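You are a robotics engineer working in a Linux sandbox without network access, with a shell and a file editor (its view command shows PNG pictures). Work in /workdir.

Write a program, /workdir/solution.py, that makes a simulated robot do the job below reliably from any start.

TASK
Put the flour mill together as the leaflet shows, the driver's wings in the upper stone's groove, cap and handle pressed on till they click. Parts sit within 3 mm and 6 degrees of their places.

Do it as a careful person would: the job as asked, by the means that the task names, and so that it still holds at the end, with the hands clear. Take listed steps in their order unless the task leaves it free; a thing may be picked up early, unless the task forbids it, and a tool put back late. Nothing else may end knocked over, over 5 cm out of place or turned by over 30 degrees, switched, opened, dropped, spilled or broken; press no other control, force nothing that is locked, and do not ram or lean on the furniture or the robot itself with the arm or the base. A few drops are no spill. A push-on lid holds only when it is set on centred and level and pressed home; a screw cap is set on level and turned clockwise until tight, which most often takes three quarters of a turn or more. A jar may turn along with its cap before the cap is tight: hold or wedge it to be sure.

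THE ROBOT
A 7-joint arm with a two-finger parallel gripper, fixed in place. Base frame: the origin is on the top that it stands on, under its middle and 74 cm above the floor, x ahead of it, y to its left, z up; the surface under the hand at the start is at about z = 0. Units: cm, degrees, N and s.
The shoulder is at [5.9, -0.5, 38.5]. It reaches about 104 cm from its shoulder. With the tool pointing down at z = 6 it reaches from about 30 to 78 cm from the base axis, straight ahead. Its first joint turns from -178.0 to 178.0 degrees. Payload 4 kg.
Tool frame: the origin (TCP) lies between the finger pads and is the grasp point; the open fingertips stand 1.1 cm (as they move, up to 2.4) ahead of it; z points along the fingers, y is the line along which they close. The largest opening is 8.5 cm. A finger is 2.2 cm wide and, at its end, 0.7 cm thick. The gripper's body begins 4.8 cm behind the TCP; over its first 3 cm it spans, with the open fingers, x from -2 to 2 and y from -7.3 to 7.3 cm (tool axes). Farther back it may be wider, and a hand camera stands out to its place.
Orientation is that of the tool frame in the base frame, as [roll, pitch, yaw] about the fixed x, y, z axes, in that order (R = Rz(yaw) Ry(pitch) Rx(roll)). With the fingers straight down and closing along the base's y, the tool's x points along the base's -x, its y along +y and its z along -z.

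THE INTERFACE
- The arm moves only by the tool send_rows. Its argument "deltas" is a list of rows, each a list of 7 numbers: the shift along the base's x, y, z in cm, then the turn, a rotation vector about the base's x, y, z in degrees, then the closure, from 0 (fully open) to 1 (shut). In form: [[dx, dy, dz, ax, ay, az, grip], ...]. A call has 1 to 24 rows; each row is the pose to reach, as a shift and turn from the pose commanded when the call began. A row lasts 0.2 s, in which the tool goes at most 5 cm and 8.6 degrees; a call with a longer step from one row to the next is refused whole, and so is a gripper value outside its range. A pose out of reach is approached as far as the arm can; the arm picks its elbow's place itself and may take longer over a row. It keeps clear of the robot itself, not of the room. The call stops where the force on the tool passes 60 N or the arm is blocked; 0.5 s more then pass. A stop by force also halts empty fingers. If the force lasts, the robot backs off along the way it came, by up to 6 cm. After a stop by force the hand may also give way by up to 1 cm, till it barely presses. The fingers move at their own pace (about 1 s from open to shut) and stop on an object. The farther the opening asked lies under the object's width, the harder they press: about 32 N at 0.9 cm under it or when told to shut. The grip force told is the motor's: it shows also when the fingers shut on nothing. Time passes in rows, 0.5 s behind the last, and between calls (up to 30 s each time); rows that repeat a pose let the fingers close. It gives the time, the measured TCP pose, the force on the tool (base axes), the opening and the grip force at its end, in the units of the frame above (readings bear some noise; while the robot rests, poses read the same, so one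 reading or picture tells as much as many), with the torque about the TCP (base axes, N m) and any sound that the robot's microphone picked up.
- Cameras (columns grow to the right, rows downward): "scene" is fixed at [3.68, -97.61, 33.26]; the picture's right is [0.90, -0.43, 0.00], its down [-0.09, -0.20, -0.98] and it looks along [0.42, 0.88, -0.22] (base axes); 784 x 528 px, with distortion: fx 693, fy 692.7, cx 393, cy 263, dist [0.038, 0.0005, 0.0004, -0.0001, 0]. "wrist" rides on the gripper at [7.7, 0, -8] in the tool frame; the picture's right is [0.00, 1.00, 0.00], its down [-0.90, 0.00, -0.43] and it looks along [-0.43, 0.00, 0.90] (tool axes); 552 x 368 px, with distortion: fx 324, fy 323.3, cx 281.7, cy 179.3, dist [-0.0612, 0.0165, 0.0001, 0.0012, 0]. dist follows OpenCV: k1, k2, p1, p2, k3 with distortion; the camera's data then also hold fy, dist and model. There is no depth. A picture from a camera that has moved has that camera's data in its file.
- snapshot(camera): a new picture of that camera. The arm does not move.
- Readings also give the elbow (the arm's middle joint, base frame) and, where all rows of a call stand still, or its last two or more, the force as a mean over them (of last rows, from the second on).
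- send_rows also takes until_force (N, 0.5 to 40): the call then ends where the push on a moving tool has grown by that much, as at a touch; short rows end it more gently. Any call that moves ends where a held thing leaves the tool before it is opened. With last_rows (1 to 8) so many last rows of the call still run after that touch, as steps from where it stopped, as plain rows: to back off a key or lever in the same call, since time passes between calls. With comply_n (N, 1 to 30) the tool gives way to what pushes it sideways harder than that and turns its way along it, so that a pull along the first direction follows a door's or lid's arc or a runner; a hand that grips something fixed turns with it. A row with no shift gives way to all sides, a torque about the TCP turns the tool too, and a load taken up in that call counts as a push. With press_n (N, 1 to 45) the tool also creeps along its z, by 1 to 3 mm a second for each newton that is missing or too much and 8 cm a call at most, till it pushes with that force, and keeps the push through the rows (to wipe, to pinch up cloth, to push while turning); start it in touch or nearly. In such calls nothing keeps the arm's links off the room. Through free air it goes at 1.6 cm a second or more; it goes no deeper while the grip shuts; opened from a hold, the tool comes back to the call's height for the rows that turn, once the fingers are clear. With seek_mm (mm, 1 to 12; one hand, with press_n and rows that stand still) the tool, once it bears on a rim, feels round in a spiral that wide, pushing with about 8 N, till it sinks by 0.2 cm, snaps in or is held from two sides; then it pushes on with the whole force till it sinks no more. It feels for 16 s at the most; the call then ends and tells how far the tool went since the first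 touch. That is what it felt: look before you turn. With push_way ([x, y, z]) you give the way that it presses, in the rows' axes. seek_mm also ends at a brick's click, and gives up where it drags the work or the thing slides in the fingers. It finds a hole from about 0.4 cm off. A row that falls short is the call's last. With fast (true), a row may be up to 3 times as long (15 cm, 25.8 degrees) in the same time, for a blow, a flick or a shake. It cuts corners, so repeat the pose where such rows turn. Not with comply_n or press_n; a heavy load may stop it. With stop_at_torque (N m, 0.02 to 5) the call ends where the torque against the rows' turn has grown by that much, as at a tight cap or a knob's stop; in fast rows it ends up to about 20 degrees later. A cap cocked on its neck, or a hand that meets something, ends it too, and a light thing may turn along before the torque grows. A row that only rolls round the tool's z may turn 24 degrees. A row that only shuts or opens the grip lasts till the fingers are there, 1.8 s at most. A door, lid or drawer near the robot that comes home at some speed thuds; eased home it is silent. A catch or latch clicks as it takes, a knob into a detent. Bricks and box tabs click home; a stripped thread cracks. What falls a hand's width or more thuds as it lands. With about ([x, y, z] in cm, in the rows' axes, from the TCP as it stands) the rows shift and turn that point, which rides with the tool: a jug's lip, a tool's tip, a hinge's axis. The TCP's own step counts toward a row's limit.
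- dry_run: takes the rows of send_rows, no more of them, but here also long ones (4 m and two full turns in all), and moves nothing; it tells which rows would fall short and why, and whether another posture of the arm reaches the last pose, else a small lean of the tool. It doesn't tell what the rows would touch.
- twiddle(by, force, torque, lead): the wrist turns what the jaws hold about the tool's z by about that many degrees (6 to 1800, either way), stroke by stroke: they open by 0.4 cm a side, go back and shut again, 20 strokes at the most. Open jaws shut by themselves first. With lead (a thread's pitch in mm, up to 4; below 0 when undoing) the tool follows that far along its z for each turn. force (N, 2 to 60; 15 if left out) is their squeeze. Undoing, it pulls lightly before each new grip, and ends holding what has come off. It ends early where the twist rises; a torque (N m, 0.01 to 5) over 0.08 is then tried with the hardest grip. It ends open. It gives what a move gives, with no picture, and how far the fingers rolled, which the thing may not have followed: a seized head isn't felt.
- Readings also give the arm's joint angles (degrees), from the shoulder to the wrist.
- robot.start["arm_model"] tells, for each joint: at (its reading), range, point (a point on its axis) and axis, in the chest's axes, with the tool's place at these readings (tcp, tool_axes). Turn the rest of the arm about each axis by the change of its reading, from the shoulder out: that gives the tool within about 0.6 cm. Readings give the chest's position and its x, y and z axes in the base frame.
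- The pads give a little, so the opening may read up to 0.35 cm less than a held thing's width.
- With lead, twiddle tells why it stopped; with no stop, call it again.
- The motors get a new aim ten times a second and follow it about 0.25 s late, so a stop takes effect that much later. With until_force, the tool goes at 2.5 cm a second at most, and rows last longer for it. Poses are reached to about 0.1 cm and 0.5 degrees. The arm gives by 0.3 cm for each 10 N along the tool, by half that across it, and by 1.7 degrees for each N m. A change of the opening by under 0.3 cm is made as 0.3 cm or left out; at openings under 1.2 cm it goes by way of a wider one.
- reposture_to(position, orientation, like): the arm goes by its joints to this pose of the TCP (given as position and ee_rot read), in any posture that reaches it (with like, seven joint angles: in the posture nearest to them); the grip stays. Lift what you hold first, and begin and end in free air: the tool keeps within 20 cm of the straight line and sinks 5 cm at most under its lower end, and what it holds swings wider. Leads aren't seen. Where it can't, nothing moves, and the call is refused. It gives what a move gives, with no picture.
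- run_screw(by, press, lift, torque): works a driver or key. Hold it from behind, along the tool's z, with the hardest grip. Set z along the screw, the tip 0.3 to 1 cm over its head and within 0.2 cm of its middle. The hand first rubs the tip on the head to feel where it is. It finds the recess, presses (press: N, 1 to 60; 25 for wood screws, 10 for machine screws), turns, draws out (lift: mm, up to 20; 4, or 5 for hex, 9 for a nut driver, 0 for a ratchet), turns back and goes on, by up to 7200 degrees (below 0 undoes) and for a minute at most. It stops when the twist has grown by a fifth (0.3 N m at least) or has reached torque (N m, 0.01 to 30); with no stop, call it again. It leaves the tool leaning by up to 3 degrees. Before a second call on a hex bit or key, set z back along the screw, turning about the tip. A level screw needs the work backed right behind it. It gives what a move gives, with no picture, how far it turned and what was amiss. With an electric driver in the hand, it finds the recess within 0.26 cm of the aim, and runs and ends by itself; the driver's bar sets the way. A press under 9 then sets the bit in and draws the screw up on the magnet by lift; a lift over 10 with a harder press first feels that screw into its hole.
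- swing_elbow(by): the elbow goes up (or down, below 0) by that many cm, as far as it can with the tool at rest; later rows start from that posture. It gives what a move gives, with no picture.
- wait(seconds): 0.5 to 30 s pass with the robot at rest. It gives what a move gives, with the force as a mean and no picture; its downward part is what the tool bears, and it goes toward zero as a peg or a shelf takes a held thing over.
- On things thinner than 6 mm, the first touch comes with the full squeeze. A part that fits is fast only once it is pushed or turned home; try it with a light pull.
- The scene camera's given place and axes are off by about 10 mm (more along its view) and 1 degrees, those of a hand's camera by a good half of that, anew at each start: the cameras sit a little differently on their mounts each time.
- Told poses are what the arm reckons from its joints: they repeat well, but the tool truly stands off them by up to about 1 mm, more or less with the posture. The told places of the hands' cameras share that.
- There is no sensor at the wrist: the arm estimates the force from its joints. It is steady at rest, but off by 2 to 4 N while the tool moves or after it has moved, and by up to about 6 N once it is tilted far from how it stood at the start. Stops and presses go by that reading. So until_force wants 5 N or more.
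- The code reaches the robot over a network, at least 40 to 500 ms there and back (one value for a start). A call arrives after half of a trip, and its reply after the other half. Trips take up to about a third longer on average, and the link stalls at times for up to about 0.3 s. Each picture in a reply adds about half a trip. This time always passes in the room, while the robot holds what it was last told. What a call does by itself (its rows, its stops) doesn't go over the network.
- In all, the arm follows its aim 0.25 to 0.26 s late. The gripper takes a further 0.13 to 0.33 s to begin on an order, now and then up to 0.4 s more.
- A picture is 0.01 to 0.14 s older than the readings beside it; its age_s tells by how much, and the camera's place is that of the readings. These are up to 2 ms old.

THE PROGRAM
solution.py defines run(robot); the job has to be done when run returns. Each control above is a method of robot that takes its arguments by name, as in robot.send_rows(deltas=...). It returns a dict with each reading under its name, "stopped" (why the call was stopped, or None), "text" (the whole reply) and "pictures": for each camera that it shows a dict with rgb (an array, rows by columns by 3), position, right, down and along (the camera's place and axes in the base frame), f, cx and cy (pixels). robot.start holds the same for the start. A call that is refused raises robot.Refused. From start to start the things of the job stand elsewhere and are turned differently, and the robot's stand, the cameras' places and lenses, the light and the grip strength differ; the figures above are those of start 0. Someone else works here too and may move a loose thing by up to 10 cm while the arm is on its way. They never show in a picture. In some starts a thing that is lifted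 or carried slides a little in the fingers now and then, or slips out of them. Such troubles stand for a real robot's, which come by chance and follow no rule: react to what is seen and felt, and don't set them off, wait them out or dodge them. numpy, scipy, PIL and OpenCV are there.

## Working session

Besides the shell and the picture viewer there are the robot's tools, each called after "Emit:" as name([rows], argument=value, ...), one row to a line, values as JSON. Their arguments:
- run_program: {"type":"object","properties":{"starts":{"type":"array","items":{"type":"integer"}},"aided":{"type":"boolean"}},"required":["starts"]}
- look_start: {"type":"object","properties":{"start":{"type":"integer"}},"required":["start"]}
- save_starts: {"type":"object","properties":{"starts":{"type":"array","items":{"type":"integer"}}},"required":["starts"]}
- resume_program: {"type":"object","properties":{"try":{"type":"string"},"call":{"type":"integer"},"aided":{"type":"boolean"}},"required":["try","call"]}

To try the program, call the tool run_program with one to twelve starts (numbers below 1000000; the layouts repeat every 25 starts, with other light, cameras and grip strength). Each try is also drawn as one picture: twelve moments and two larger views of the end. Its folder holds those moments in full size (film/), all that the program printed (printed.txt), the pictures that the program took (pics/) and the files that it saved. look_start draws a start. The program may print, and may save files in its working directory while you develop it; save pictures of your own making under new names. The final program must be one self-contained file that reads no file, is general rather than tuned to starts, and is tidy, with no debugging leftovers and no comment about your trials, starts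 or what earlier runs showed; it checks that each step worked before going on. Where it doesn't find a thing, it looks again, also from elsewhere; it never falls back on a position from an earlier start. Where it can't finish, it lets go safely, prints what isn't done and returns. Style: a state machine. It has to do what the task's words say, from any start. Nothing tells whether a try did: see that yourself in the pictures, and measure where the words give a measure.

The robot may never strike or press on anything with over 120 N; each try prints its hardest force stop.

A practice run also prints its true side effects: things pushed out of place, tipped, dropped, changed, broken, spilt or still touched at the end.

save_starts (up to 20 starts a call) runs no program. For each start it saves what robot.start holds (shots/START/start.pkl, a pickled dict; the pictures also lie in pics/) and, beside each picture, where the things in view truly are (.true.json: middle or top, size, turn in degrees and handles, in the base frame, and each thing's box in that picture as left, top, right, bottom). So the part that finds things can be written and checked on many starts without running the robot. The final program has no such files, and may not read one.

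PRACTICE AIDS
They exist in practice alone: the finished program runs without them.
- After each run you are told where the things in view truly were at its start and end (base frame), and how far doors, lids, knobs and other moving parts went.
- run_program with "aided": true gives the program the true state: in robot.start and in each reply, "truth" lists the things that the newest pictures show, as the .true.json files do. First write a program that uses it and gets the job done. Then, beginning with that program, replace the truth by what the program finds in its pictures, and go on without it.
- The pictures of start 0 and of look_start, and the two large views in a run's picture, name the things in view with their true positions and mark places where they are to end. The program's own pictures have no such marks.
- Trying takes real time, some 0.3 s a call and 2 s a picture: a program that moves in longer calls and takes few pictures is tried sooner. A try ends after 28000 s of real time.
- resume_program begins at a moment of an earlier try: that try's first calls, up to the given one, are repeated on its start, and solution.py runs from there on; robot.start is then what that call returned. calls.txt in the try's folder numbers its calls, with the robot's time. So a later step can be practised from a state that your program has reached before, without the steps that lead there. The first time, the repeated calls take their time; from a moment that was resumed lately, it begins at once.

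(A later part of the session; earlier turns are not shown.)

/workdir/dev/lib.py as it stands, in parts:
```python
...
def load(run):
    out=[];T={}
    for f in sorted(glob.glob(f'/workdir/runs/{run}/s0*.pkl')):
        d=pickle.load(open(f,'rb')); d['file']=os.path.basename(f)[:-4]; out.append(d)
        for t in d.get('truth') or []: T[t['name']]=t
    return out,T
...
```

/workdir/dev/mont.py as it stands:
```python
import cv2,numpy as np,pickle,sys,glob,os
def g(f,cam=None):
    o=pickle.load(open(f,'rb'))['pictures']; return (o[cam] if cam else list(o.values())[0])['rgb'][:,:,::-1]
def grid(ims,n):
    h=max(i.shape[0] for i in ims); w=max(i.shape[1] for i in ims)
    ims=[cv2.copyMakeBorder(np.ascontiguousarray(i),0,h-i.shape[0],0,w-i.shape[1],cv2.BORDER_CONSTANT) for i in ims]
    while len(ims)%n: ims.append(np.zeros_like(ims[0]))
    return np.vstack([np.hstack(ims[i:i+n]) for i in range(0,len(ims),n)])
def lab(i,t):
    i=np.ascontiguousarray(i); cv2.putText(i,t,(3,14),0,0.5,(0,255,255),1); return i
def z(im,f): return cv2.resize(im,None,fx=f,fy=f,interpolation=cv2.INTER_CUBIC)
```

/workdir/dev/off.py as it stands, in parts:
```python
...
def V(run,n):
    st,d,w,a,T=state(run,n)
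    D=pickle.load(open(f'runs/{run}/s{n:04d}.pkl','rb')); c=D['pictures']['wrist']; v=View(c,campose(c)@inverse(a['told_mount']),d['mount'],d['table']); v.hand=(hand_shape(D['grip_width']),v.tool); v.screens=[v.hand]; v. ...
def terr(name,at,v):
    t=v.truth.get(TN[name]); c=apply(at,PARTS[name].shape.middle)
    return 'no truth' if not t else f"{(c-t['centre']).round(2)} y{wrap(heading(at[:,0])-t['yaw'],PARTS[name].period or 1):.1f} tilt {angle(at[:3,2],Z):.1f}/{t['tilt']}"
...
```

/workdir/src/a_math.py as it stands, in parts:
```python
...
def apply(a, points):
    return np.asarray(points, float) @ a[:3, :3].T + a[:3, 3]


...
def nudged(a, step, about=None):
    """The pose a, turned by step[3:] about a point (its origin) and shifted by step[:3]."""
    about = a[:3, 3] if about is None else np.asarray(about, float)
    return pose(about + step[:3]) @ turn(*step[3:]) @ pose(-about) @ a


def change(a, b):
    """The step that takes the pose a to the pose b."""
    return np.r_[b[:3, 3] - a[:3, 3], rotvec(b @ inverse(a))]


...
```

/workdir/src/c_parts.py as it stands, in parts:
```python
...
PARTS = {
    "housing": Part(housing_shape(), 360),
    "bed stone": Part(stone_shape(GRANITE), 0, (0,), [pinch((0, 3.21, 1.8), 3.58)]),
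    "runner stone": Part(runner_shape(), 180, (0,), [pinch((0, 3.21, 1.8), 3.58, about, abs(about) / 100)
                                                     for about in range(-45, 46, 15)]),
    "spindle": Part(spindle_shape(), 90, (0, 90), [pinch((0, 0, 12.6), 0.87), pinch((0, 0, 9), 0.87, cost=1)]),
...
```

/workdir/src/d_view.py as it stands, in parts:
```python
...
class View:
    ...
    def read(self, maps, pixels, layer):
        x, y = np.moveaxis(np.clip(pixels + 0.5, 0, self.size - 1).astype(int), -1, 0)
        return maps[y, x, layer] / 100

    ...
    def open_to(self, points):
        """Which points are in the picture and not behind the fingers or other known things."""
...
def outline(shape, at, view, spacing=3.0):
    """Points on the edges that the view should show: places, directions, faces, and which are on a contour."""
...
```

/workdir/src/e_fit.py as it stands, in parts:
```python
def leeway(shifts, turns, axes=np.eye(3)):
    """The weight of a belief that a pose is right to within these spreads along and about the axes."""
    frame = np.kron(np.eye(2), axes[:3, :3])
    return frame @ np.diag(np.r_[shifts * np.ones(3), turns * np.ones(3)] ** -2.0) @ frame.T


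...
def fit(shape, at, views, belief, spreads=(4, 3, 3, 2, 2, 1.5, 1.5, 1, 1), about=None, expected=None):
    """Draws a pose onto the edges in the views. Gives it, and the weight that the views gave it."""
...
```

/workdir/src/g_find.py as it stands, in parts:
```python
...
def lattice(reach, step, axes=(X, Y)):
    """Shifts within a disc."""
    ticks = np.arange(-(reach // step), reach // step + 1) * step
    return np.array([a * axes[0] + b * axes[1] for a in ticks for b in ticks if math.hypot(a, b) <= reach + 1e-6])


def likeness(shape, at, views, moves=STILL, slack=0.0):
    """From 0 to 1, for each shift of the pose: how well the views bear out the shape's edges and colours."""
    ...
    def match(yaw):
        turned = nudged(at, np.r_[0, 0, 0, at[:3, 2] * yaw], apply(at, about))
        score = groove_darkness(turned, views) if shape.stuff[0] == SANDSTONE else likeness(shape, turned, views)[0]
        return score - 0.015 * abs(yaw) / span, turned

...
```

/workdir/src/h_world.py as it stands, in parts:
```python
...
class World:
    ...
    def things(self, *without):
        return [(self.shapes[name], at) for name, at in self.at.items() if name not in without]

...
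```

```bash
cd /workdir && cat dev/rec.py dev/off.py dev/ov.py dev/sub.py; ls runs/024_start7 | head -80; grep -n -i "heard\|click" runs/024_start7/log.txt | grep -v "==" | head -20
```

```text
import pickle, time, os
TN={'housing':'flour mill housing','bed stone':'bed stone','runner stone':'runner stone','hoop':'wooden hoop','hopper':'hopper','driver':'winged driver','bar':'bearing bar','crank':'mill crank','cap':'spindle cap','handle':'crank handle','spring':'short spring','spindle':'spindle','drawer':'flour drawer','leaflet':'flour mill leaflet','board1':'hopper board','board2':'millstone board'}
class Rec:
    """dev proxy: logs calls, keeps pictures with readings"""
    def __init__(s,robot,n=0):
        s._r=robot; s.start=robot.start; s.Refused=robot.Refused; s.n=n; s.last=robot.start; s.log=open('log.txt','w'); s.tag=''; s.truth={t['name']:t for t in robot.start.get('truth',None) or []}; s.pic=None
    def __getattr__(s,name):
        f=getattr(s._r,name)
        def call(**kw):
            o=f(**kw); s.n+=1
            for t in o.get('truth',[]) or []: s.truth[t['name']]=t
            if name=='snapshot':
                d={k:v for k,v in s.last.items() if k not in('pictures','truth','text')}; d['pictures']=o['pictures']; d['truth']=o.get('truth'); d['tag']=s.tag
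                pickle.dump(d,open(f's{s.n:04d}.pkl','wb')); s.pic=s.n
                s.log.write(f'  [{s.n}] snap\n')
            elif name!='dry_run':
                s.last=o; extra=[l for l in o['text'].split('\n') if l.split(':')[0] not in ('t','position','ee_rot','contact_force','wrist_torque','grip_width','grasp_force','joint angles','elbow','chest position','chest axes',"joints allow a turn about the tool's z of")]
                kk=' '.join(f"{k}={np.round(v,2).tolist()}" if k!='deltas' else f"{len(v)}x{np.round(v[-1],2).tolist()}".replace(' ','') for k,v in kw.items())
                s.log.write(f"  [{s.n}] {name if name!='send_rows' else ''} {kk} p={o['position']} F={o['contact_force']} w={o['grip_width']} q={[round(a) for a in o['joint angles']]} {o['stopped'] or ''} {extra or ''}\n".replace(', ',','))
            s.log.flush()
            return o
        return call
REC=[None]; VERBOSE=False
np.set_printoptions(precision=2,suppress=True,linewidth=200)
def dbg(*a):
    t=' '.join(str(np.round(x,2)) if isinstance(x,(np.ndarray,float,np.floating)) else str(x) for x in a)
    if REC[0]: REC[0].log.write(t+'\n'); REC[0].log.flush()
    elif VERBOSE: print(t)
def err(n,at):
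    if at is None: return 'none'
    c=apply(at,PARTS[n].shape.middle); s=f"at {c.round(2)} yaw {heading(at[:3,0]):.1f} tilt {angle(at[:3,2],Z):.1f}"
    T=REC[0].truth if REC[0] else {}
    ts=[T[TN[k]] for k in ([n] if n!='board' else ['board1','board2']) if TN[k] in T]
    if ts:
        t=min(ts,key=lambda t:np.linalg.norm(c-t['centre'])); d=c-t['centre']; p=PARTS[n].period
        if n=='board': d[2]=0
        s+=f" ERR {d.round(2)} y{wrap(heading(at[:3,0])-t['yaw'],p) if p else 0:.1f} t{angle(at[:3,2],Z)-t['tilt']:.0f}"+(' ***' if np.linalg.norm(d)>0.6 else '')
    return s
def draw(v,items,f=1.0,crop=None,size=330):
    im=np.clip(v.rgb[:,:,::-1],0,255).astype(np.uint8); P=[v.pixels(outline(sh,at,v,4)[0]) for sh,at in items]
    if crop is not None:
        px=np.clip(v.pixels(apply(items[crop][1],items[crop][0].corners)),0,v.size); lo=px.min(0);hi=px.max(0); c=(lo+hi)/2; h=min(max(hi-lo)/2+20,260); s=size/(2*h)
        M=np.array([[s,0,size/2-s*c[0]],[0,s,size/2-s*c[1]]]); im=cv2.warpAffine(im,M,(size,size),flags=cv2.INTER_CUBIC)
    else:
        M=np.array([[f,0,(f-1)/2],[0,f,(f-1)/2]]); im=np.ascontiguousarray(cv2.resize(im,None,fx=f,fy=f,interpolation=cv2.INTER_CUBIC))
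    for i,px in enumerate(P):
        for p in px@M[:,:2].T+M[:,2]: cv2.circle(im,tuple(np.round(p*16).astype(int)),11,[(0,255,0),(255,0,255),(255,255,0),(255,0,0)][i%4],-1,cv2.LINE_AA,4)
    return im
def show(tag,views,shape,at,more=()):
    if not REC[0] or at is None: return
    for k,v in enumerate(views):
        im=draw(v,[(shape,at),*more],crop=0,size=400); cv2.putText(im,f'{REC[0].n} {tag}',(3,14),0,0.5,(0,255,255),1); cv2.imwrite(f'o{REC[0].n:04d}_{tag.replace(" ","_")}_{k}.jpg',im)
def checkpoint(job,state):
    d={k:v for k,v in job.__dict__.items() if k not in('arm','world')}
    for k,v in d.items():
        if isinstance(v,tuple) and hasattr(v,'_fields'): d[k]=('NT',type(v).__name__,tuple(v))
    d['shunned']=[]
    w={k:v for k,v in job.world.__dict__.items() if k!='shapes'}; a={k:v for k,v in job.arm.__dict__.items() if k!='robot'}
    pickle.dump((state,d,w,a,REC[0].truth),open(f'ck{REC[0].n:04d}.pkl','wb'))
def resume(robot):
    state,d,w,a,T=pickle.load(open(f'/workdir/runs/{RESUME[0]}/ck{RESUME[1]:04d}.pkl','rb')); robot.n=RESUME[1]; robot.truth={**T,**robot.truth}
    robot.start={**robot.start,'pictures':{'wrist':dict(position=X,right=X,down=Y,along=Z)}}
    job=Job(robot); job.world.__dict__.update(w); job.arm.__dict__.update(a); job.arm.robot=robot
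    for k,v in d.items(): setattr(job,k,globals()[v[1]](*v[2]) if isinstance(v,tuple) and len(v)==3 and v[0]=='NT' else v)
    if 'experiment' in globals(): return experiment(job,state)
    job.run(RESUME[2] if len(RESUME)>2 else state)
import sys; sys.path.insert(0,'dev')
exec(open('dev/lib.py').read())
class R: pass
def state(run,n):
    ck=max(int(f[-8:-4]) for f in glob.glob(f'runs/{run}/ck*') if int(f[-8:-4])<n)
    return pickle.load(open(f'runs/{run}/ck{ck:04d}.pkl','rb'))
def V(run,n):
    st,d,w,a,T=state(run,n)
    D=pickle.load(open(f'runs/{run}/s{n:04d}.pkl','rb')); c=D['pictures']['wrist']; v=View(c,campose(c)@inverse(a['told_mount']),d['mount'],d['table']); v.hand=(hand_shape(D['grip_width']),v.tool); v.screens=[v.hand]; v.truth={t['name']:t for t in D.get('truth') or []}; return v
def terr(name,at,v):
    t=v.truth.get(TN[name]); c=apply(at,PARTS[name].shape.middle)
    return 'no truth' if not t else f"{(c-t['centre']).round(2)} y{wrap(heading(at[:,0])-t['yaw'],PARTS[name].period or 1):.1f} tilt {angle(at[:3,2],Z):.1f}/{t['tilt']}"
def world_of(run,n):
    st,d,w,a,T=state(run,n); W=World(); W.__dict__.update(w); return W,d,T
import sys,glob,cv2
from mont import grid
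run=sys.argv[1]; pats=sys.argv[2].split(','); n=int(sys.argv[3]) if len(sys.argv)>3 else 5; lo=int(sys.argv[4]) if len(sys.argv)>4 else 0; hi=int(sys.argv[5]) if len(sys.argv)>5 else 9999
fs=[f for f in sorted(glob.glob(f'/workdir/runs/{run}/o*.jpg')) if any(p in f.split('/')[-1] for p in pats) and lo<=int(f.split('/')[-1][1:5])<=hi]
cv2.imwrite('/workdir/tmp/m.png',grid([cv2.resize(cv2.imread(f),(330,330),interpolation=cv2.INTER_AREA) if n>4 else cv2.imread(f) for f in fs[:20]],n))
def sub(p,*pairs):
    p='/workdir/src/'+p; s=open(p).read()
    for a,b in zip(pairs[::2],pairs[1::2]):
        assert a in s,(p,a); s=s.replace(a,b)
    open(p,'w').write(s)
def cut(p,a,b,new):
    p='/workdir/src/'+p; s=open(p).read(); i=s.index(a); j=s.index(b,i+1) if b else len(s)
    open(p,'w').write(s[:i]+new+s[j:])
calls.txt
ck0328.pkl
ck0332.pkl
ck0335.pkl
ck0382.pkl
ck0392.pkl
ck0403.pkl
ck0412.pkl
ck0414.pkl
ck0420.pkl
ck0423.pkl
ck0426.pkl
ck0437.pkl
ck0448.pkl
ck0458.pkl
ck0460.pkl
ck0466.pkl
ck0468.pkl
ck0471.pkl
ck0481.pkl
ck0492.pkl
ck0501.pkl
ck0503.pkl
ck0509.pkl
ck0511.pkl
ck0514.pkl
ck0524.pkl
ck0535.pkl
ck0543.pkl
ck0546.pkl
ck0552.pkl
ck0553.pkl
ck0556.pkl
ck0566.pkl
ck0576.pkl
ck0586.pkl
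ck0596.pkl
ck0606.pkl
ck0615.pkl
ck0619.pkl
ck0625.pkl
ck0626.pkl
ck0629.pkl
ck0639.pkl
ck0648.pkl
ck0658.pkl
ck0668.pkl
ck0678.pkl
ck0687.pkl
ck0697.pkl
ck0707.pkl
ck0717.pkl
ck0726.pkl
film
film.png
log.txt
o0392_check_0.jpg
o0392_check_1.jpg
o0392_check_2.jpg
o0403_measure_hopper_0.jpg
o0403_measure_hopper_1.jpg
o0403_measure_hopper_2.jpg
o0408_pick_0.jpg
o0416_held_0.jpg
o0419_guide_0.jpg
o0419_held_0.jpg
o0437_check_0.jpg
o0437_check_1.jpg
o0437_check_2.jpg
o0448_measure_bar_0.jpg
o0448_measure_bar_1.jpg
o0448_measure_bar_2.jpg
o0454_pick_0.jpg
o0462_held_0.jpg
o0465_guide_0.jpg
o0465_held_0.jpg
o0481_check_0.jpg
o0481_check_1.jpg
o0481_check_2.jpg
o0492_measure_crank_0.jpg
367:  [561]  6x[0.0,0.0,0.0,0.0,0.0,0.0,1.0] press_n=20 p=[52.66,10.42,22.71] F=[-4.1,1.6,19.9] w=0.0 q=[-18,45,-52,94,40,61,-5]  ['mean force: [-3.93,1.61,18.37]','heard: snap']
488:  [634]  6x[0.0,0.0,0.0,0.0,0.0,0.0,1.0] press_n=20 p=[47.54,16.94,24.28] F=[-4.4,4.7,19.5] w=0.0 q=[3,32,-28,100,19,52,-134]  ['mean force: [-4.54,4.35,18.33]','heard: snap']
```

View /workdir/runs/024_start7/film.png

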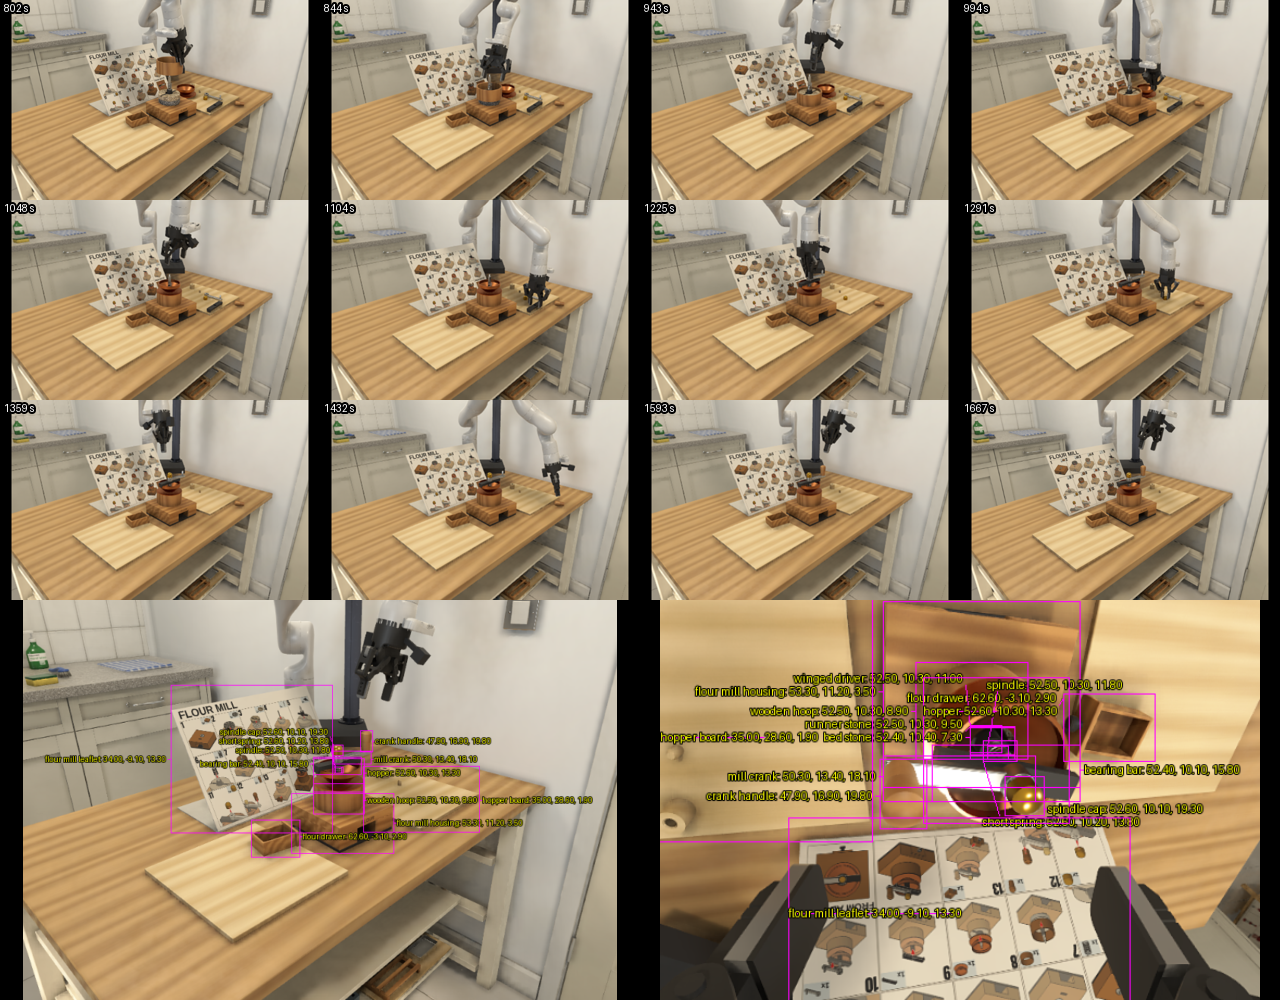

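```bash
cd /workdir && grep -h "heard" runs/*/log.txt | sed 's/.*heard/heard/' | sort | uniq -c; sed -n 355,375p runs/024_start7/log.txt | cut -c1-260; sed -n 472,500p runs/024_start7/log.txt | cut -c1-260
```

```text
      2 heard: snap']
      1 heard: thud','stopped in row 11: the held thing left the tool; the commanded pose is now the measured one']
      1 heard: thud','stopped in row 7: the held thing left the tool; the commanded pose is now the measured one']
== release cap
  [554]  3x[0.0,0.0,0.0,0.0,0.0,0.0,0.51] p=[52.7,10.42,21.38] F=[0.2,2.5,0.6] w=4.2 q=[-17,47,-51,94,41,61,-6]  ['mean force: [-0.07,2.35,0.79]']
  [555]  7x[-0.02,0.02,5.0,0.0,0.0,0.0,0.51] p=[52.63,10.41,26.36] F=[0.0,1.3,-1.1] w=4.2 q=[-18,43,-54,91,37,67,-3]  
  [556]  3x[0.0,0.0,0.0,0.0,0.0,0.0,0.0] p=[52.65,10.41,26.35] F=[0.2,1.4,-1.0] w=8.48 q=[-18,43,-54,91,37,67,-3]  ['mean force: [0.15,1.39,-1.03]']
== click cap
  [557]  3x[0.0,0.0,0.0,0.0,0.0,0.0,1.0] p=[52.65,10.41,26.35] F=[0.0,1.5,-1.1] w=0.0 q=[-18,43,-54,91,37,67,-3]  ['mean force: [0.15,1.37,-1.01]']
go [12.5  47.73 24.18 -0.09  0.09 28.75] over 24.18 1
  [558]  1x[-0.12,-0.1,-2.21,0.64,-0.28,0.01,1.0] p=[52.54,10.32,24.08] F=[-0.4,1.5,0.2] w=0.0 q=[-18,44,-53,93,38,63,-4]  
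  [559]  13x[0.0,0.0,-2.45,-0.0,0.0,-0.0,1.0] until_force=7.0 p=[52.58,10.35,22.81] F=[-1.4,2.3,2.1] w=0.0 q=[-18,45,-52,94,40,62,-5] stopped in row 10: the force on the tool changed by as much as was asked; the commanded pose now lies on the row's line,as far
  touch 0.09 [-1.4  2.3  2.1] 0
  [560]  6x[0.0,0.0,0.0,0.0,0.0,0.0,1.0] press_n=12 p=[52.62,10.37,22.76] F=[-2.3,2.3,12.0] w=0.0 q=[-18,45,-52,94,40,62,-5]  ['mean force: [-2.27,2.06,10.55]']
  press 12 0.04 [-2.3  2.3 12. ] 0
  [561]  6x[0.0,0.0,0.0,0.0,0.0,0.0,1.0] press_n=20 p=[52.66,10.42,22.71] F=[-4.1,1.6,19.9] w=0.0 q=[-18,45,-52,94,40,61,-5]  ['mean force: [-3.93,1.61,18.37]','heard: snap']
  press 20 -0.01 [-4.1  1.6 19.9] 0
  [562]  6x[0.0,0.0,0.0,0.0,0.0,0.0,1.0] press_n=28 p=[52.77,10.46,22.69] F=[-5.4,0.8,27.5] w=0.0 q=[-18,45,-52,94,40,61,-5]  ['mean force: [-5.33,0.92,27.07]']
  press 28 -0.03 [-5.4  0.8 27.5] 0
  [563]  6x[0.0,0.0,0.0,0.0,0.0,0.0,1.0] press_n=36 p=[52.79,10.48,22.68] F=[-5.7,1.2,34.7] w=0.0 q=[-18,45,-52,94,40,61,-5]  ['mean force: [-6.09,0.83,34.74]']
  press 36 -0.04 [-5.7  1.2 34.7] 0
  [564]  6x[0.0,0.0,0.0,0.0,0.0,0.0,1.0] press_n=45 p=[52.85,10.54,22.65] F=[-8.5,-0.2,46.1] w=0.0 q=[-18,45,-52,94,40,60,-5]  ['mean force: [-7.97,0.19,43.96]']
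  press 45 -0.07 [-8.5 -0.2 46.1] 0
  [565]  7x[0.0,0.0,5.0,0.0,0.0,0.0,1.0] p=[52.56,10.32,25.31] F=[-1.2,1.0,-0.1] w=0.0 q=[-19,43,-53,92,37,64,-3]  
  [625]  3x[0.16,0.05,-0.62,0.17,-0.05,-0.1,1.0] until_force=7.0 p=[47.25,14.96,24.55] F=[-1.3,1.7,-0.9] w=2.57 q=[-60,78,-67,112,-5,34,-74]  
== insert handle
  [626]  24x[-0.0,-0.01,-3.25,-0.0,0.0,-0.0,1.0] until_force=7.0 p=[47.26,15.03,21.92] F=[-1.5,2.7,2.3] w=2.57 q=[-59,81,-65,111,-4,32,-72] stopped in row 23: the force on the tool changed by as much as was asked; the commanded pose now lies on the row's line,
  descend False 0.19 [0. 0. 0. 0. 0. 0.] [-1.5  2.7  2.3] 0
== release handle
  [627]  3x[0.0,0.0,0.0,0.0,0.0,0.0,0.46] p=[47.26,15.03,21.91] F=[-1.6,2.9,0.3] w=4.61 q=[-59,81,-65,111,-4,32,-72]  ['mean force: [-1.65,3.03,0.67]']
  [628]  7x[0.05,-0.0,5.0,0.0,0.0,0.0,0.46] p=[47.28,14.96,26.86] F=[-0.4,2.8,-1.1] w=4.61 q=[-60,75,-69,112,-8,35,-75]  
  [629]  3x[0.0,0.0,0.0,0.0,0.0,0.0,0.0] p=[47.39,14.99,26.84] F=[-0.5,2.6,-1.1] w=8.52 q=[-60,75,-69,112,-8,35,-75]  ['mean force: [-0.55,2.51,-1.0]']
== click handle
  [630]  3x[0.0,0.0,0.0,0.0,0.0,0.0,1.0] p=[47.39,14.98,26.83] F=[-0.5,2.5,-1.1] w=0.0 q=[-60,75,-69,112,-8,35,-75]  ['mean force: [-0.55,2.53,-1.01]']
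go [  21.89   44.7    26.1    -0.08    0.1  -116.88] over 26.1 1
  [631]  17x[0.12,1.61,-0.81,-69.93,5.7,0.49,1.0] p=[47.45,16.62,26.04] F=[-0.9,1.0,0.5] w=0.0 q=[2,31,-29,99,18,55,-133]  
  [632]  13x[0.0,0.0,-2.59,-0.0,0.0,-0.0,1.0] until_force=7.0 p=[47.51,16.69,24.56] F=[-1.5,1.3,2.8] w=0.0 q=[2,32,-28,100,18,53,-134] stopped in row 11: the force on the tool changed by as much as was asked; the commanded pose now lies on the row's line,as fa
  touch 0.04 [-1.5  1.3  2.8] 0
  [633]  6x[0.0,0.0,0.0,0.0,0.0,0.0,1.0] press_n=12 p=[47.52,16.74,24.42] F=[-3.1,2.8,12.5] w=0.0 q=[3,32,-28,100,18,52,-134]  ['mean force: [-2.44,2.41,9.95]']
  press 12 -0.1 [-3.1  2.8 12.5] 0
  [634]  6x[0.0,0.0,0.0,0.0,0.0,0.0,1.0] press_n=20 p=[47.54,16.94,24.28] F=[-4.4,4.7,19.5] w=0.0 q=[3,32,-28,100,19,52,-134]  ['mean force: [-4.54,4.35,18.33]','heard: snap']
  press 20 -0.24 [-4.4  4.7 19.5] 0
  [635]  6x[0.0,0.0,0.0,0.0,0.0,0.0,1.0] press_n=28 p=[47.61,17.09,24.22] F=[-6.0,6.3,27.2] w=0.0 q=[3,32,-28,100,19,52,-134]  ['mean force: [-6.24,5.68,26.56]']
  press 28 -0.3 [-6.   6.3 27.2] 0
  [636]  6x[0.0,0.0,0.0,0.0,0.0,0.0,1.0] press_n=36 p=[47.55,17.3,24.09] F=[-7.0,7.8,35.6] w=0.0 q=[4,32,-28,100,19,51,-134]  ['mean force: [-7.04,7.14,34.16]']
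  press 36 -0.43 [-7.   7.8 35.6] 0
  [637]  6x[0.0,0.0,0.0,0.0,0.0,0.0,1.0] press_n=45 p=[47.67,17.46,24.04] F=[-8.4,9.0,44.8] w=0.0 q=[4,32,-28,100,19,51,-134]  ['mean force: [-8.75,8.17,43.67]']
  press 45 -0.48 [-8.4  9.  44.8] 0
  [638]  7x[0.0,0.0,5.0,0.0,0.0,0.0,1.0] p=[47.46,16.6,26.74] F=[-1.1,2.0,-0.9] w=0.0 q=[3,30,-28,98,16,56,-132]  
  [639]  3x[0.0,0.0,0.0,0.0,0.0,0.0,0.0] p=[47.46,16.59,26.74] F=[-1.1,1.7,-0.7] w=8.48 q=[3,30,-28,98,16,56,-132]  ['mean force: [-1.15,1.85,-0.79]']
== check handle
go [  10.77   45.44   30.92   14.91    1.64 -113.74] over 30.92 1
  [640]  7x[3.18,-8.11,4.18,14.01,5.38,-7.92,0.0] p=[50.67,8.52,30.9] F=[-0.6,2.1,0.7] w=8.48 q=[-21,32,-34,90,2,64,-113]  
```

```bash
cd /workdir && for r in 018_start5 018_start7 024_start7 009_start0 009_start1 009_start2 009_start3 009_start4 009_start11; do echo $r $(ls -l --time-style=+%T runs/$r/s0*.pkl 2>/dev/null| awk '{print $6,$7}' | sed -n '1p;$p' | sed 's/runs.*\///'); done; tail -3 runs/024_start7/calls.txt; head -3 runs/024_start7/calls.txt; nproc; free -m; df -h /workdir | tail -1; du -sh runs; ls -l --time-style=full-iso runs/024_start7/ck* | awk '{print $7,$9}' | sed -n '1,3p;$p'; ls runs/024_start7/pics | head -3
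```

```text
018_start5 16:18:01 s0006.pkl 16:41:52 s0624.pkl
018_start7 16:18:02 s0007.pkl 16:59:11 s0842.pkl
024_start7 17:59:33 s0385.pkl 18:18:09 s0726.pkl
009_start0 13:38:53 s0003.pkl 13:39:34 s0036.pkl
009_start1 13:39:13 s0002.pkl 13:39:55 s0035.pkl
009_start2 13:38:52 s0003.pkl 13:39:32 s0036.pkl
009_start3 13:39:15 s0003.pkl 13:39:54 s0035.pkl
009_start4 13:39:04 s0003.pkl 13:39:42 s0035.pkl
009_start11 13:39:02 s0002.pkl 13:39:46 s0035.pkl
724 1665.3 s send_rows
725 1666.5 s wait
726 1666.5 s snapshot
1 1.2 s send_rows
2 2.2 s send_rows
3 7.6 s send_rows
2
               total        used        free      shared  buff/cache   available
Mem:            3984         258        3797          13         104        3726
Swap:              0           0           0
/dev/vda        252G  2.6G   79G   4% /
1.1G	runs
17:57:02.801257969 runs/024_start7/ck0328.pkl
17:57:27.376380956 runs/024_start7/ck0332.pkl
17:57:33.634886479 runs/024_start7/ck0335.pkl
18:18:11.065750451 runs/024_start7/ck0726.pkl
435_wrist.json
435_wrist.png
439_wrist.json
```

```bash
cd /workdir && python - <<'E'
import re
for run in ['018_start7','024_start7']:
    T={}
    for l in open(f'runs/{run}/calls.txt'):
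        m=re.match(r'\s*(\d+)\D+?([\d.]+)',l)
        if m: T[int(m.group(1))]=l.strip()
    print(list(T.values())[:3])
E
cat runs/024_start7/printed.txt; ls runs/024_start7 | grep -v "^[sco][k0-9]"
```

```text
['1 1.2 s send_rows', '2 2.2 s send_rows', '3 7.6 s send_rows']
['1 1.2 s send_rows', '2 2.2 s send_rows', '3 7.6 s send_rows']
Not done: handle, drawer
calls.txt
film
film.png
log.txt
pics
printed.txt
solution.py
```

```bash
cd /workdir
cat dev/lib.py; python - <<'E'
exec(open('dev/off.py').read())
import time
H=PARTS['housing'].shape
for run in ['018_start7','018_start5','024_start7']:
    for f in sorted(glob.glob(f'runs/{run}/ck*')):
        st,d,w,a,T=pickle.load(open(f,'rb'))
        if st!='align': continue
        n=int(f[-8:-4])+2
        if not os.path.exists(f'runs/{run}/s{n:04d}.pkl'): continue
        v=V(run,n); W=World(); W.__dict__.update(w); held=d['held']
        v.screens=[v.hand]+W.things(held,'housing')+[(PARTS[held].shape,v.tool@d['in_hand'])]
        at=W.at['housing']; pts=outline(H,at,v)[0]
        s0=likeness(H,at,[v],lattice(0.25,0.25),0.1).max()
        rng=np.random.default_rng(0); o=[]
        for r in (1,2,3,5,8,10):
            for k in range(3):
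                th=rng.uniform(0,6.28); o.append(likeness(H,nudged(at,np.r_[r*np.cos(th),r*np.sin(th),0,0,0,0]),[v],lattice(0.25,0.25),0.1).max())
        print(run,n,held,len(pts),'shown %.2f'%v.open_to(apply(at,H.specks)).mean(),'%.2f'%s0,np.round(o,2).reshape(6,3).max(1))
E
```

```text
import glob,pickle,os,sys,json,time
for _f in sorted(glob.glob('/workdir/src/[a-m]_*.py')): exec(compile(open(_f).read(),_f,'exec'))
exec(open('/workdir/dev/rec.py').read()); VERBOSE=True
from mont import grid,lab,z as zoom
NOM=pose([7.68,0.01,-8.1],turn(y=-25.5)[:3,:3]@np.array([[0,-1,0],[1,0,0],[0,0,1.]]))
def tool_of(r): return pose(r['position'],Rotation.from_euler('xyz',r['ee_rot'],degrees=True).as_matrix())
def campose(c): return pose(c['position'],np.c_[c['right'],c['down'],c['along']])
TN={'housing':'flour mill housing','bed stone':'bed stone','runner stone':'runner stone','hoop':'wooden hoop','hopper':'hopper','driver':'winged driver','bar':'bearing bar','crank':'mill crank','cap':'spindle cap','handle':'crank handle','spring':'short spring','spindle':'spindle','drawer':'flour drawer','leaflet':'flour mill leaflet','board1':'hopper board','board2':'millstone board'}
SURVEY=[0,1,2,3,4,6,7,8,9,11]
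def load(run):
    out=[];T={}
    for f in sorted(glob.glob(f'/workdir/runs/{run}/s0*.pkl')):
        d=pickle.load(open(f,'rb')); d['file']=os.path.basename(f)[:-4]; out.append(d)
        for t in d.get('truth') or []: T[t['name']]=t
    return out,T
SHAPES={k:p.shape for k,p in PARTS.items()}
HAND=hand_shape(8.52)
def mkviews(D,mount):
    vs=[]
    for d in D:
        c=d['pictures']['wrist']; v=View(c,campose(c)@inverse(NOM),mount,None); v.hand=(hand_shape(d['grip_width']),v.tool); v.screens=[v.hand]; v.tag=d['tag']; v.name=d['file']; vs.append(v)
    t=table_colour(vs[:3])
    for v in vs: v.table=t
    return vs
018_start7 101 bed stone 158 shown 0.40 0.37 [0.06 0.05 0.09 0.08 0.11 0.23]
018_start7 146 runner stone 145 shown 0.27 0.27 [0.1  0.03 0.1  0.07 0.08 0.12]
018_start7 186 spindle 308 shown 0.60 0.42 [0.22 0.11 0.22 0.12 0.11 0.11]
018_start7 232 driver 194 shown 0.13 0.14 [0.07 0.09 0.1  0.05 0.13 0.12]
018_start7 279 spring 140 shown 0.00 0.00 [0.02 0.03 0.06 0.04 0.13 0.13]
018_start7 324 hoop 102 shown 0.20 0.24 [0.13 0.06 0.12 0.03 0.04 0.05]
018_start7 375 hoop 98 shown 0.20 0.20 [0.08 0.04 0.11 0.04 0.07 0.04]
018_start7 423 hopper 102 shown 0.33 0.37 [0.22 0.08 0.14 0.07 0.08 0.11]
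018_start7 475 hopper 86 shown 0.27 0.32 [0.2  0.11 0.16 0.08 0.07 0.11]
018_start7 524 hopper 87 shown 0.27 0.32 [0.21 0.09 0.15 0.08 0.07 0.13]
018_start7 573 hopper 92 shown 0.30 0.32 [0.22 0.12 0.16 0.1  0.08 0.08]
018_start7 617 bar 139 shown 0.40 0.33 [0.23 0.06 0.2  0.06 0.03 0.06]
018_start7 665 bar 115 shown 0.37 0.27 [0.18 0.06 0.14 0.05 0.04 0.06]
018_start7 713 bar 76 shown 0.33 0.21 [0.08 0.05 0.05 0.06 0.05 0.06]
018_start7 761 bar 62 shown 0.27 0.18 [0.05 0.06 0.07 0.06 0.04 0.06]
018_start7 809 bar 60 shown 0.17 0.13 [0.05 0.06 0.07 0.06 0.04 0.05]
018_start5 100 bed stone 199 shown 0.43 0.38 [0.17 0.07 0.08 0.04 0.04 0.05]
018_start5 166 runner stone 203 shown 0.20 0.17 [0.1  0.05 0.06 0.03 0.04 0.04]
018_start5 205 spindle 236 shown 0.27 0.24 [0.17 0.11 0.08 0.06 0.06 0.07]
018_start5 286 driver 205 shown 0.17 0.20 [0.11 0.09 0.13 0.05 0.08 0.06]
018_start5 331 spring 253 shown 0.33 0.23 [0.14 0.07 0.16 0.08 0.05 0.07]
018_start5 379 hoop 75 shown 0.10 0.08 [0.03 0.04 0.07 0.03 0.03 0.03]
018_start5 430 hoop 81 shown 0.10 0.09 [0.04 0.02 0.03 0.01 0.02 0.05]
018_start5 486 hoop 176 shown 0.37 0.18 [0.11 0.07 0.05 0.08 0.05 0.09]
024_start7 416 hopper 85 shown 0.33 0.35 [0.12 0.11 0.08 0.08 0.16 0.16]
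024_start7 462 bar 188 shown 0.33 0.31 [0.18 0.07 0.2  0.06 0.07 0.1 ]
024_start7 505 crank 136 shown 0.20 0.21 [0.12 0.08 0.09 0.07 0.08 0.09]
024_start7 548 cap 124 shown 0.27 0.20 [0.17 0.08 0.15 0.09 0.04 0.08]
024_start7 621 handle 0 shown 0.00 0.00 [0. 0. 0. 0. 0. 0.]
```

```bash
cd /workdir && python - <<'E'
exec(open('dev/off.py').read())
H=PARTS['housing'].shape
for run in ['018_start7','018_start5','024_start7']:
    fs=sorted(glob.glob(f'runs/{run}/ck*'))
    for f,g in zip(fs,fs[1:]):
        st,d,w,a,T=pickle.load(open(f,'rb'))
        if st!='check': continue
        ns=[n for n in range(int(f[-8:-4]),int(g[-8:-4])+1) if os.path.exists(f'runs/{run}/s{n:04d}.pkl')]
        if len(ns)<3 or (run=='018_start7' and ns[0]>400): continue
        vs=[V(run,n) for n in ns]; W=World(); W.__dict__.update(w)
        for v in vs: v.screens=[v.hand]+W.things('housing')
        at=W.at['housing']
        b=fit(H,at,vs,leeway((0.15,0.15,0.02),(0.02,0.02,0.5)),(3,2,1.5,1,1))[0]
        print(run,ns[0],len(d['done']),'%.2f %.2f'%(likeness(H,at,vs)[0],likeness(H,b,vs)[0]),change(at,b).round(2),terr('housing',b,vs[0]))
E
```

```text
018_start7 112 0 0.55 0.55 [-0.01  0.01 -0.    0.    0.    0.1 ] [ 0.03 -0.04  0.13] y-0.3 tilt 0.1/0
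018_start7 157 1 0.51 0.49 [-0.05 -0.04 -0.   -0.    0.   -0.06] [ 0.03 -0.08  0.13] y-0.3 tilt 0.1/0
018_start7 199 2 0.50 0.51 [ 0.01 -0.   -0.01 -0.    0.    0.05] [ 0.03 -0.05  0.13] y-0.2 tilt 0.1/0
018_start7 246 3 0.45 0.45 [ 0.02 -0.02 -0.01 -0.    0.    0.11] [ 0.03 -0.08  0.12] y-0.1 tilt 0.1/0
018_start7 292 4 0.49 0.49 [ 0.01 -0.   -0.01 -0.    0.    0.04] [ 0.03 -0.05  0.12] y-0.2 tilt 0.1/0
018_start7 392 5 0.49 0.48 [-0.05  0.01 -0.   -0.    0.    0.06] [ 0.01 -0.08  0.13] y-0.2 tilt 0.1/0
018_start5 111 0 0.56 0.57 [ 0.04 -0.02  0.    0.   -0.    0.04] [-0.12  0.13  0.19] y-0.1 tilt 0.1/0
018_start5 177 1 0.45 0.45 [ 0.02 -0.05 -0.   -0.   -0.    0.15] [-0.12  0.14  0.18] y-0.0 tilt 0.1/0
018_start5 252 2 0.45 0.45 [ 0.06  0.02 -0.01 -0.    0.    0.06] [-0.1   0.14  0.17] y-0.1 tilt 0.1/0
018_start5 300 3 0.45 0.45 [ 0.06  0.01 -0.01 -0.   -0.    0.03] [-0.1   0.12  0.17] y-0.1 tilt 0.1/0
018_start5 347 4 0.45 0.45 [ 0.03 -0.03 -0.01  0.    0.    0.05] [-0.12  0.08  0.17] y-0.1 tilt 0.1/0
018_start5 457 5 0.47 0.49 [-0.02 -0.07 -0.    0.    0.   -0.02] [-0.13  0.11  0.18] y-0.2 tilt 0.1/0
018_start5 507 5 0.45 0.45 [ 0.02  0.03 -0.01  0.   -0.    0.08] [-0.13  0.14  0.18] y-0.1 tilt 0.1/0
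024_start7 385 5 0.46 0.45 [-0.03  0.03 -0.01 -0.    0.    0.12] [ 0.04 -0.05  0.12] y-0.2 tilt 0.1/0
024_start7 429 6 0.39 0.42 [-0.06  0.   -0.   -0.    0.    0.09] [ 0.01 -0.09  0.12] y-0.2 tilt 0.1/0
024_start7 474 7 0.42 0.41 [-0.03  0.01 -0.    0.    0.    0.09] [ 0.03 -0.08  0.12] y-0.2 tilt 0.1/0
024_start7 517 8 0.42 0.43 [-0.05  0.   -0.   -0.    0.    0.15] [ 0.02 -0.09  0.12] y-0.2 tilt 0.1/0
024_start7 569 9 0.42 0.43 [-0.04  0.   -0.   -0.    0.    0.07] [ 0.03 -0.09  0.12] y-0.3 tilt 0.1/0
024_start7 589 9 0.40 0.41 [-0.06  0.02 -0.    0.    0.    0.13] [ 0.01 -0.07  0.13] y-0.2 tilt 0.1/0
024_start7 642 10 0.38 0.39 [-0.05 -0.   -0.   -0.    0.    0.12] [ 0.02 -0.09  0.13] y-0.2 tilt 0.1/0
024_start7 661 10 0.40 0.41 [-0.04 -0.03 -0.   -0.    0.    0.12] [ 0.03 -0.12  0.13] y-0.2 tilt 0.1/0
024_start7 681 10 0.38 0.39 [-0.02 -0.01 -0.   -0.    0.    0.05] [0.05 0.   0.13] y-0.3 tilt 0.1/0
024_start7 700 10 0.41 0.40 [-0.02 -0.05 -0.   -0.    0.    0.17] [ 0.05 -0.03  0.13] y-0.2 tilt 0.1/0
024_start7 720 10 0.38 0.38 [-0.01 -0.03 -0.   -0.   -0.    0.08] [ 0.06 -0.02  0.13] y-0.2 tilt 0.1/0
```

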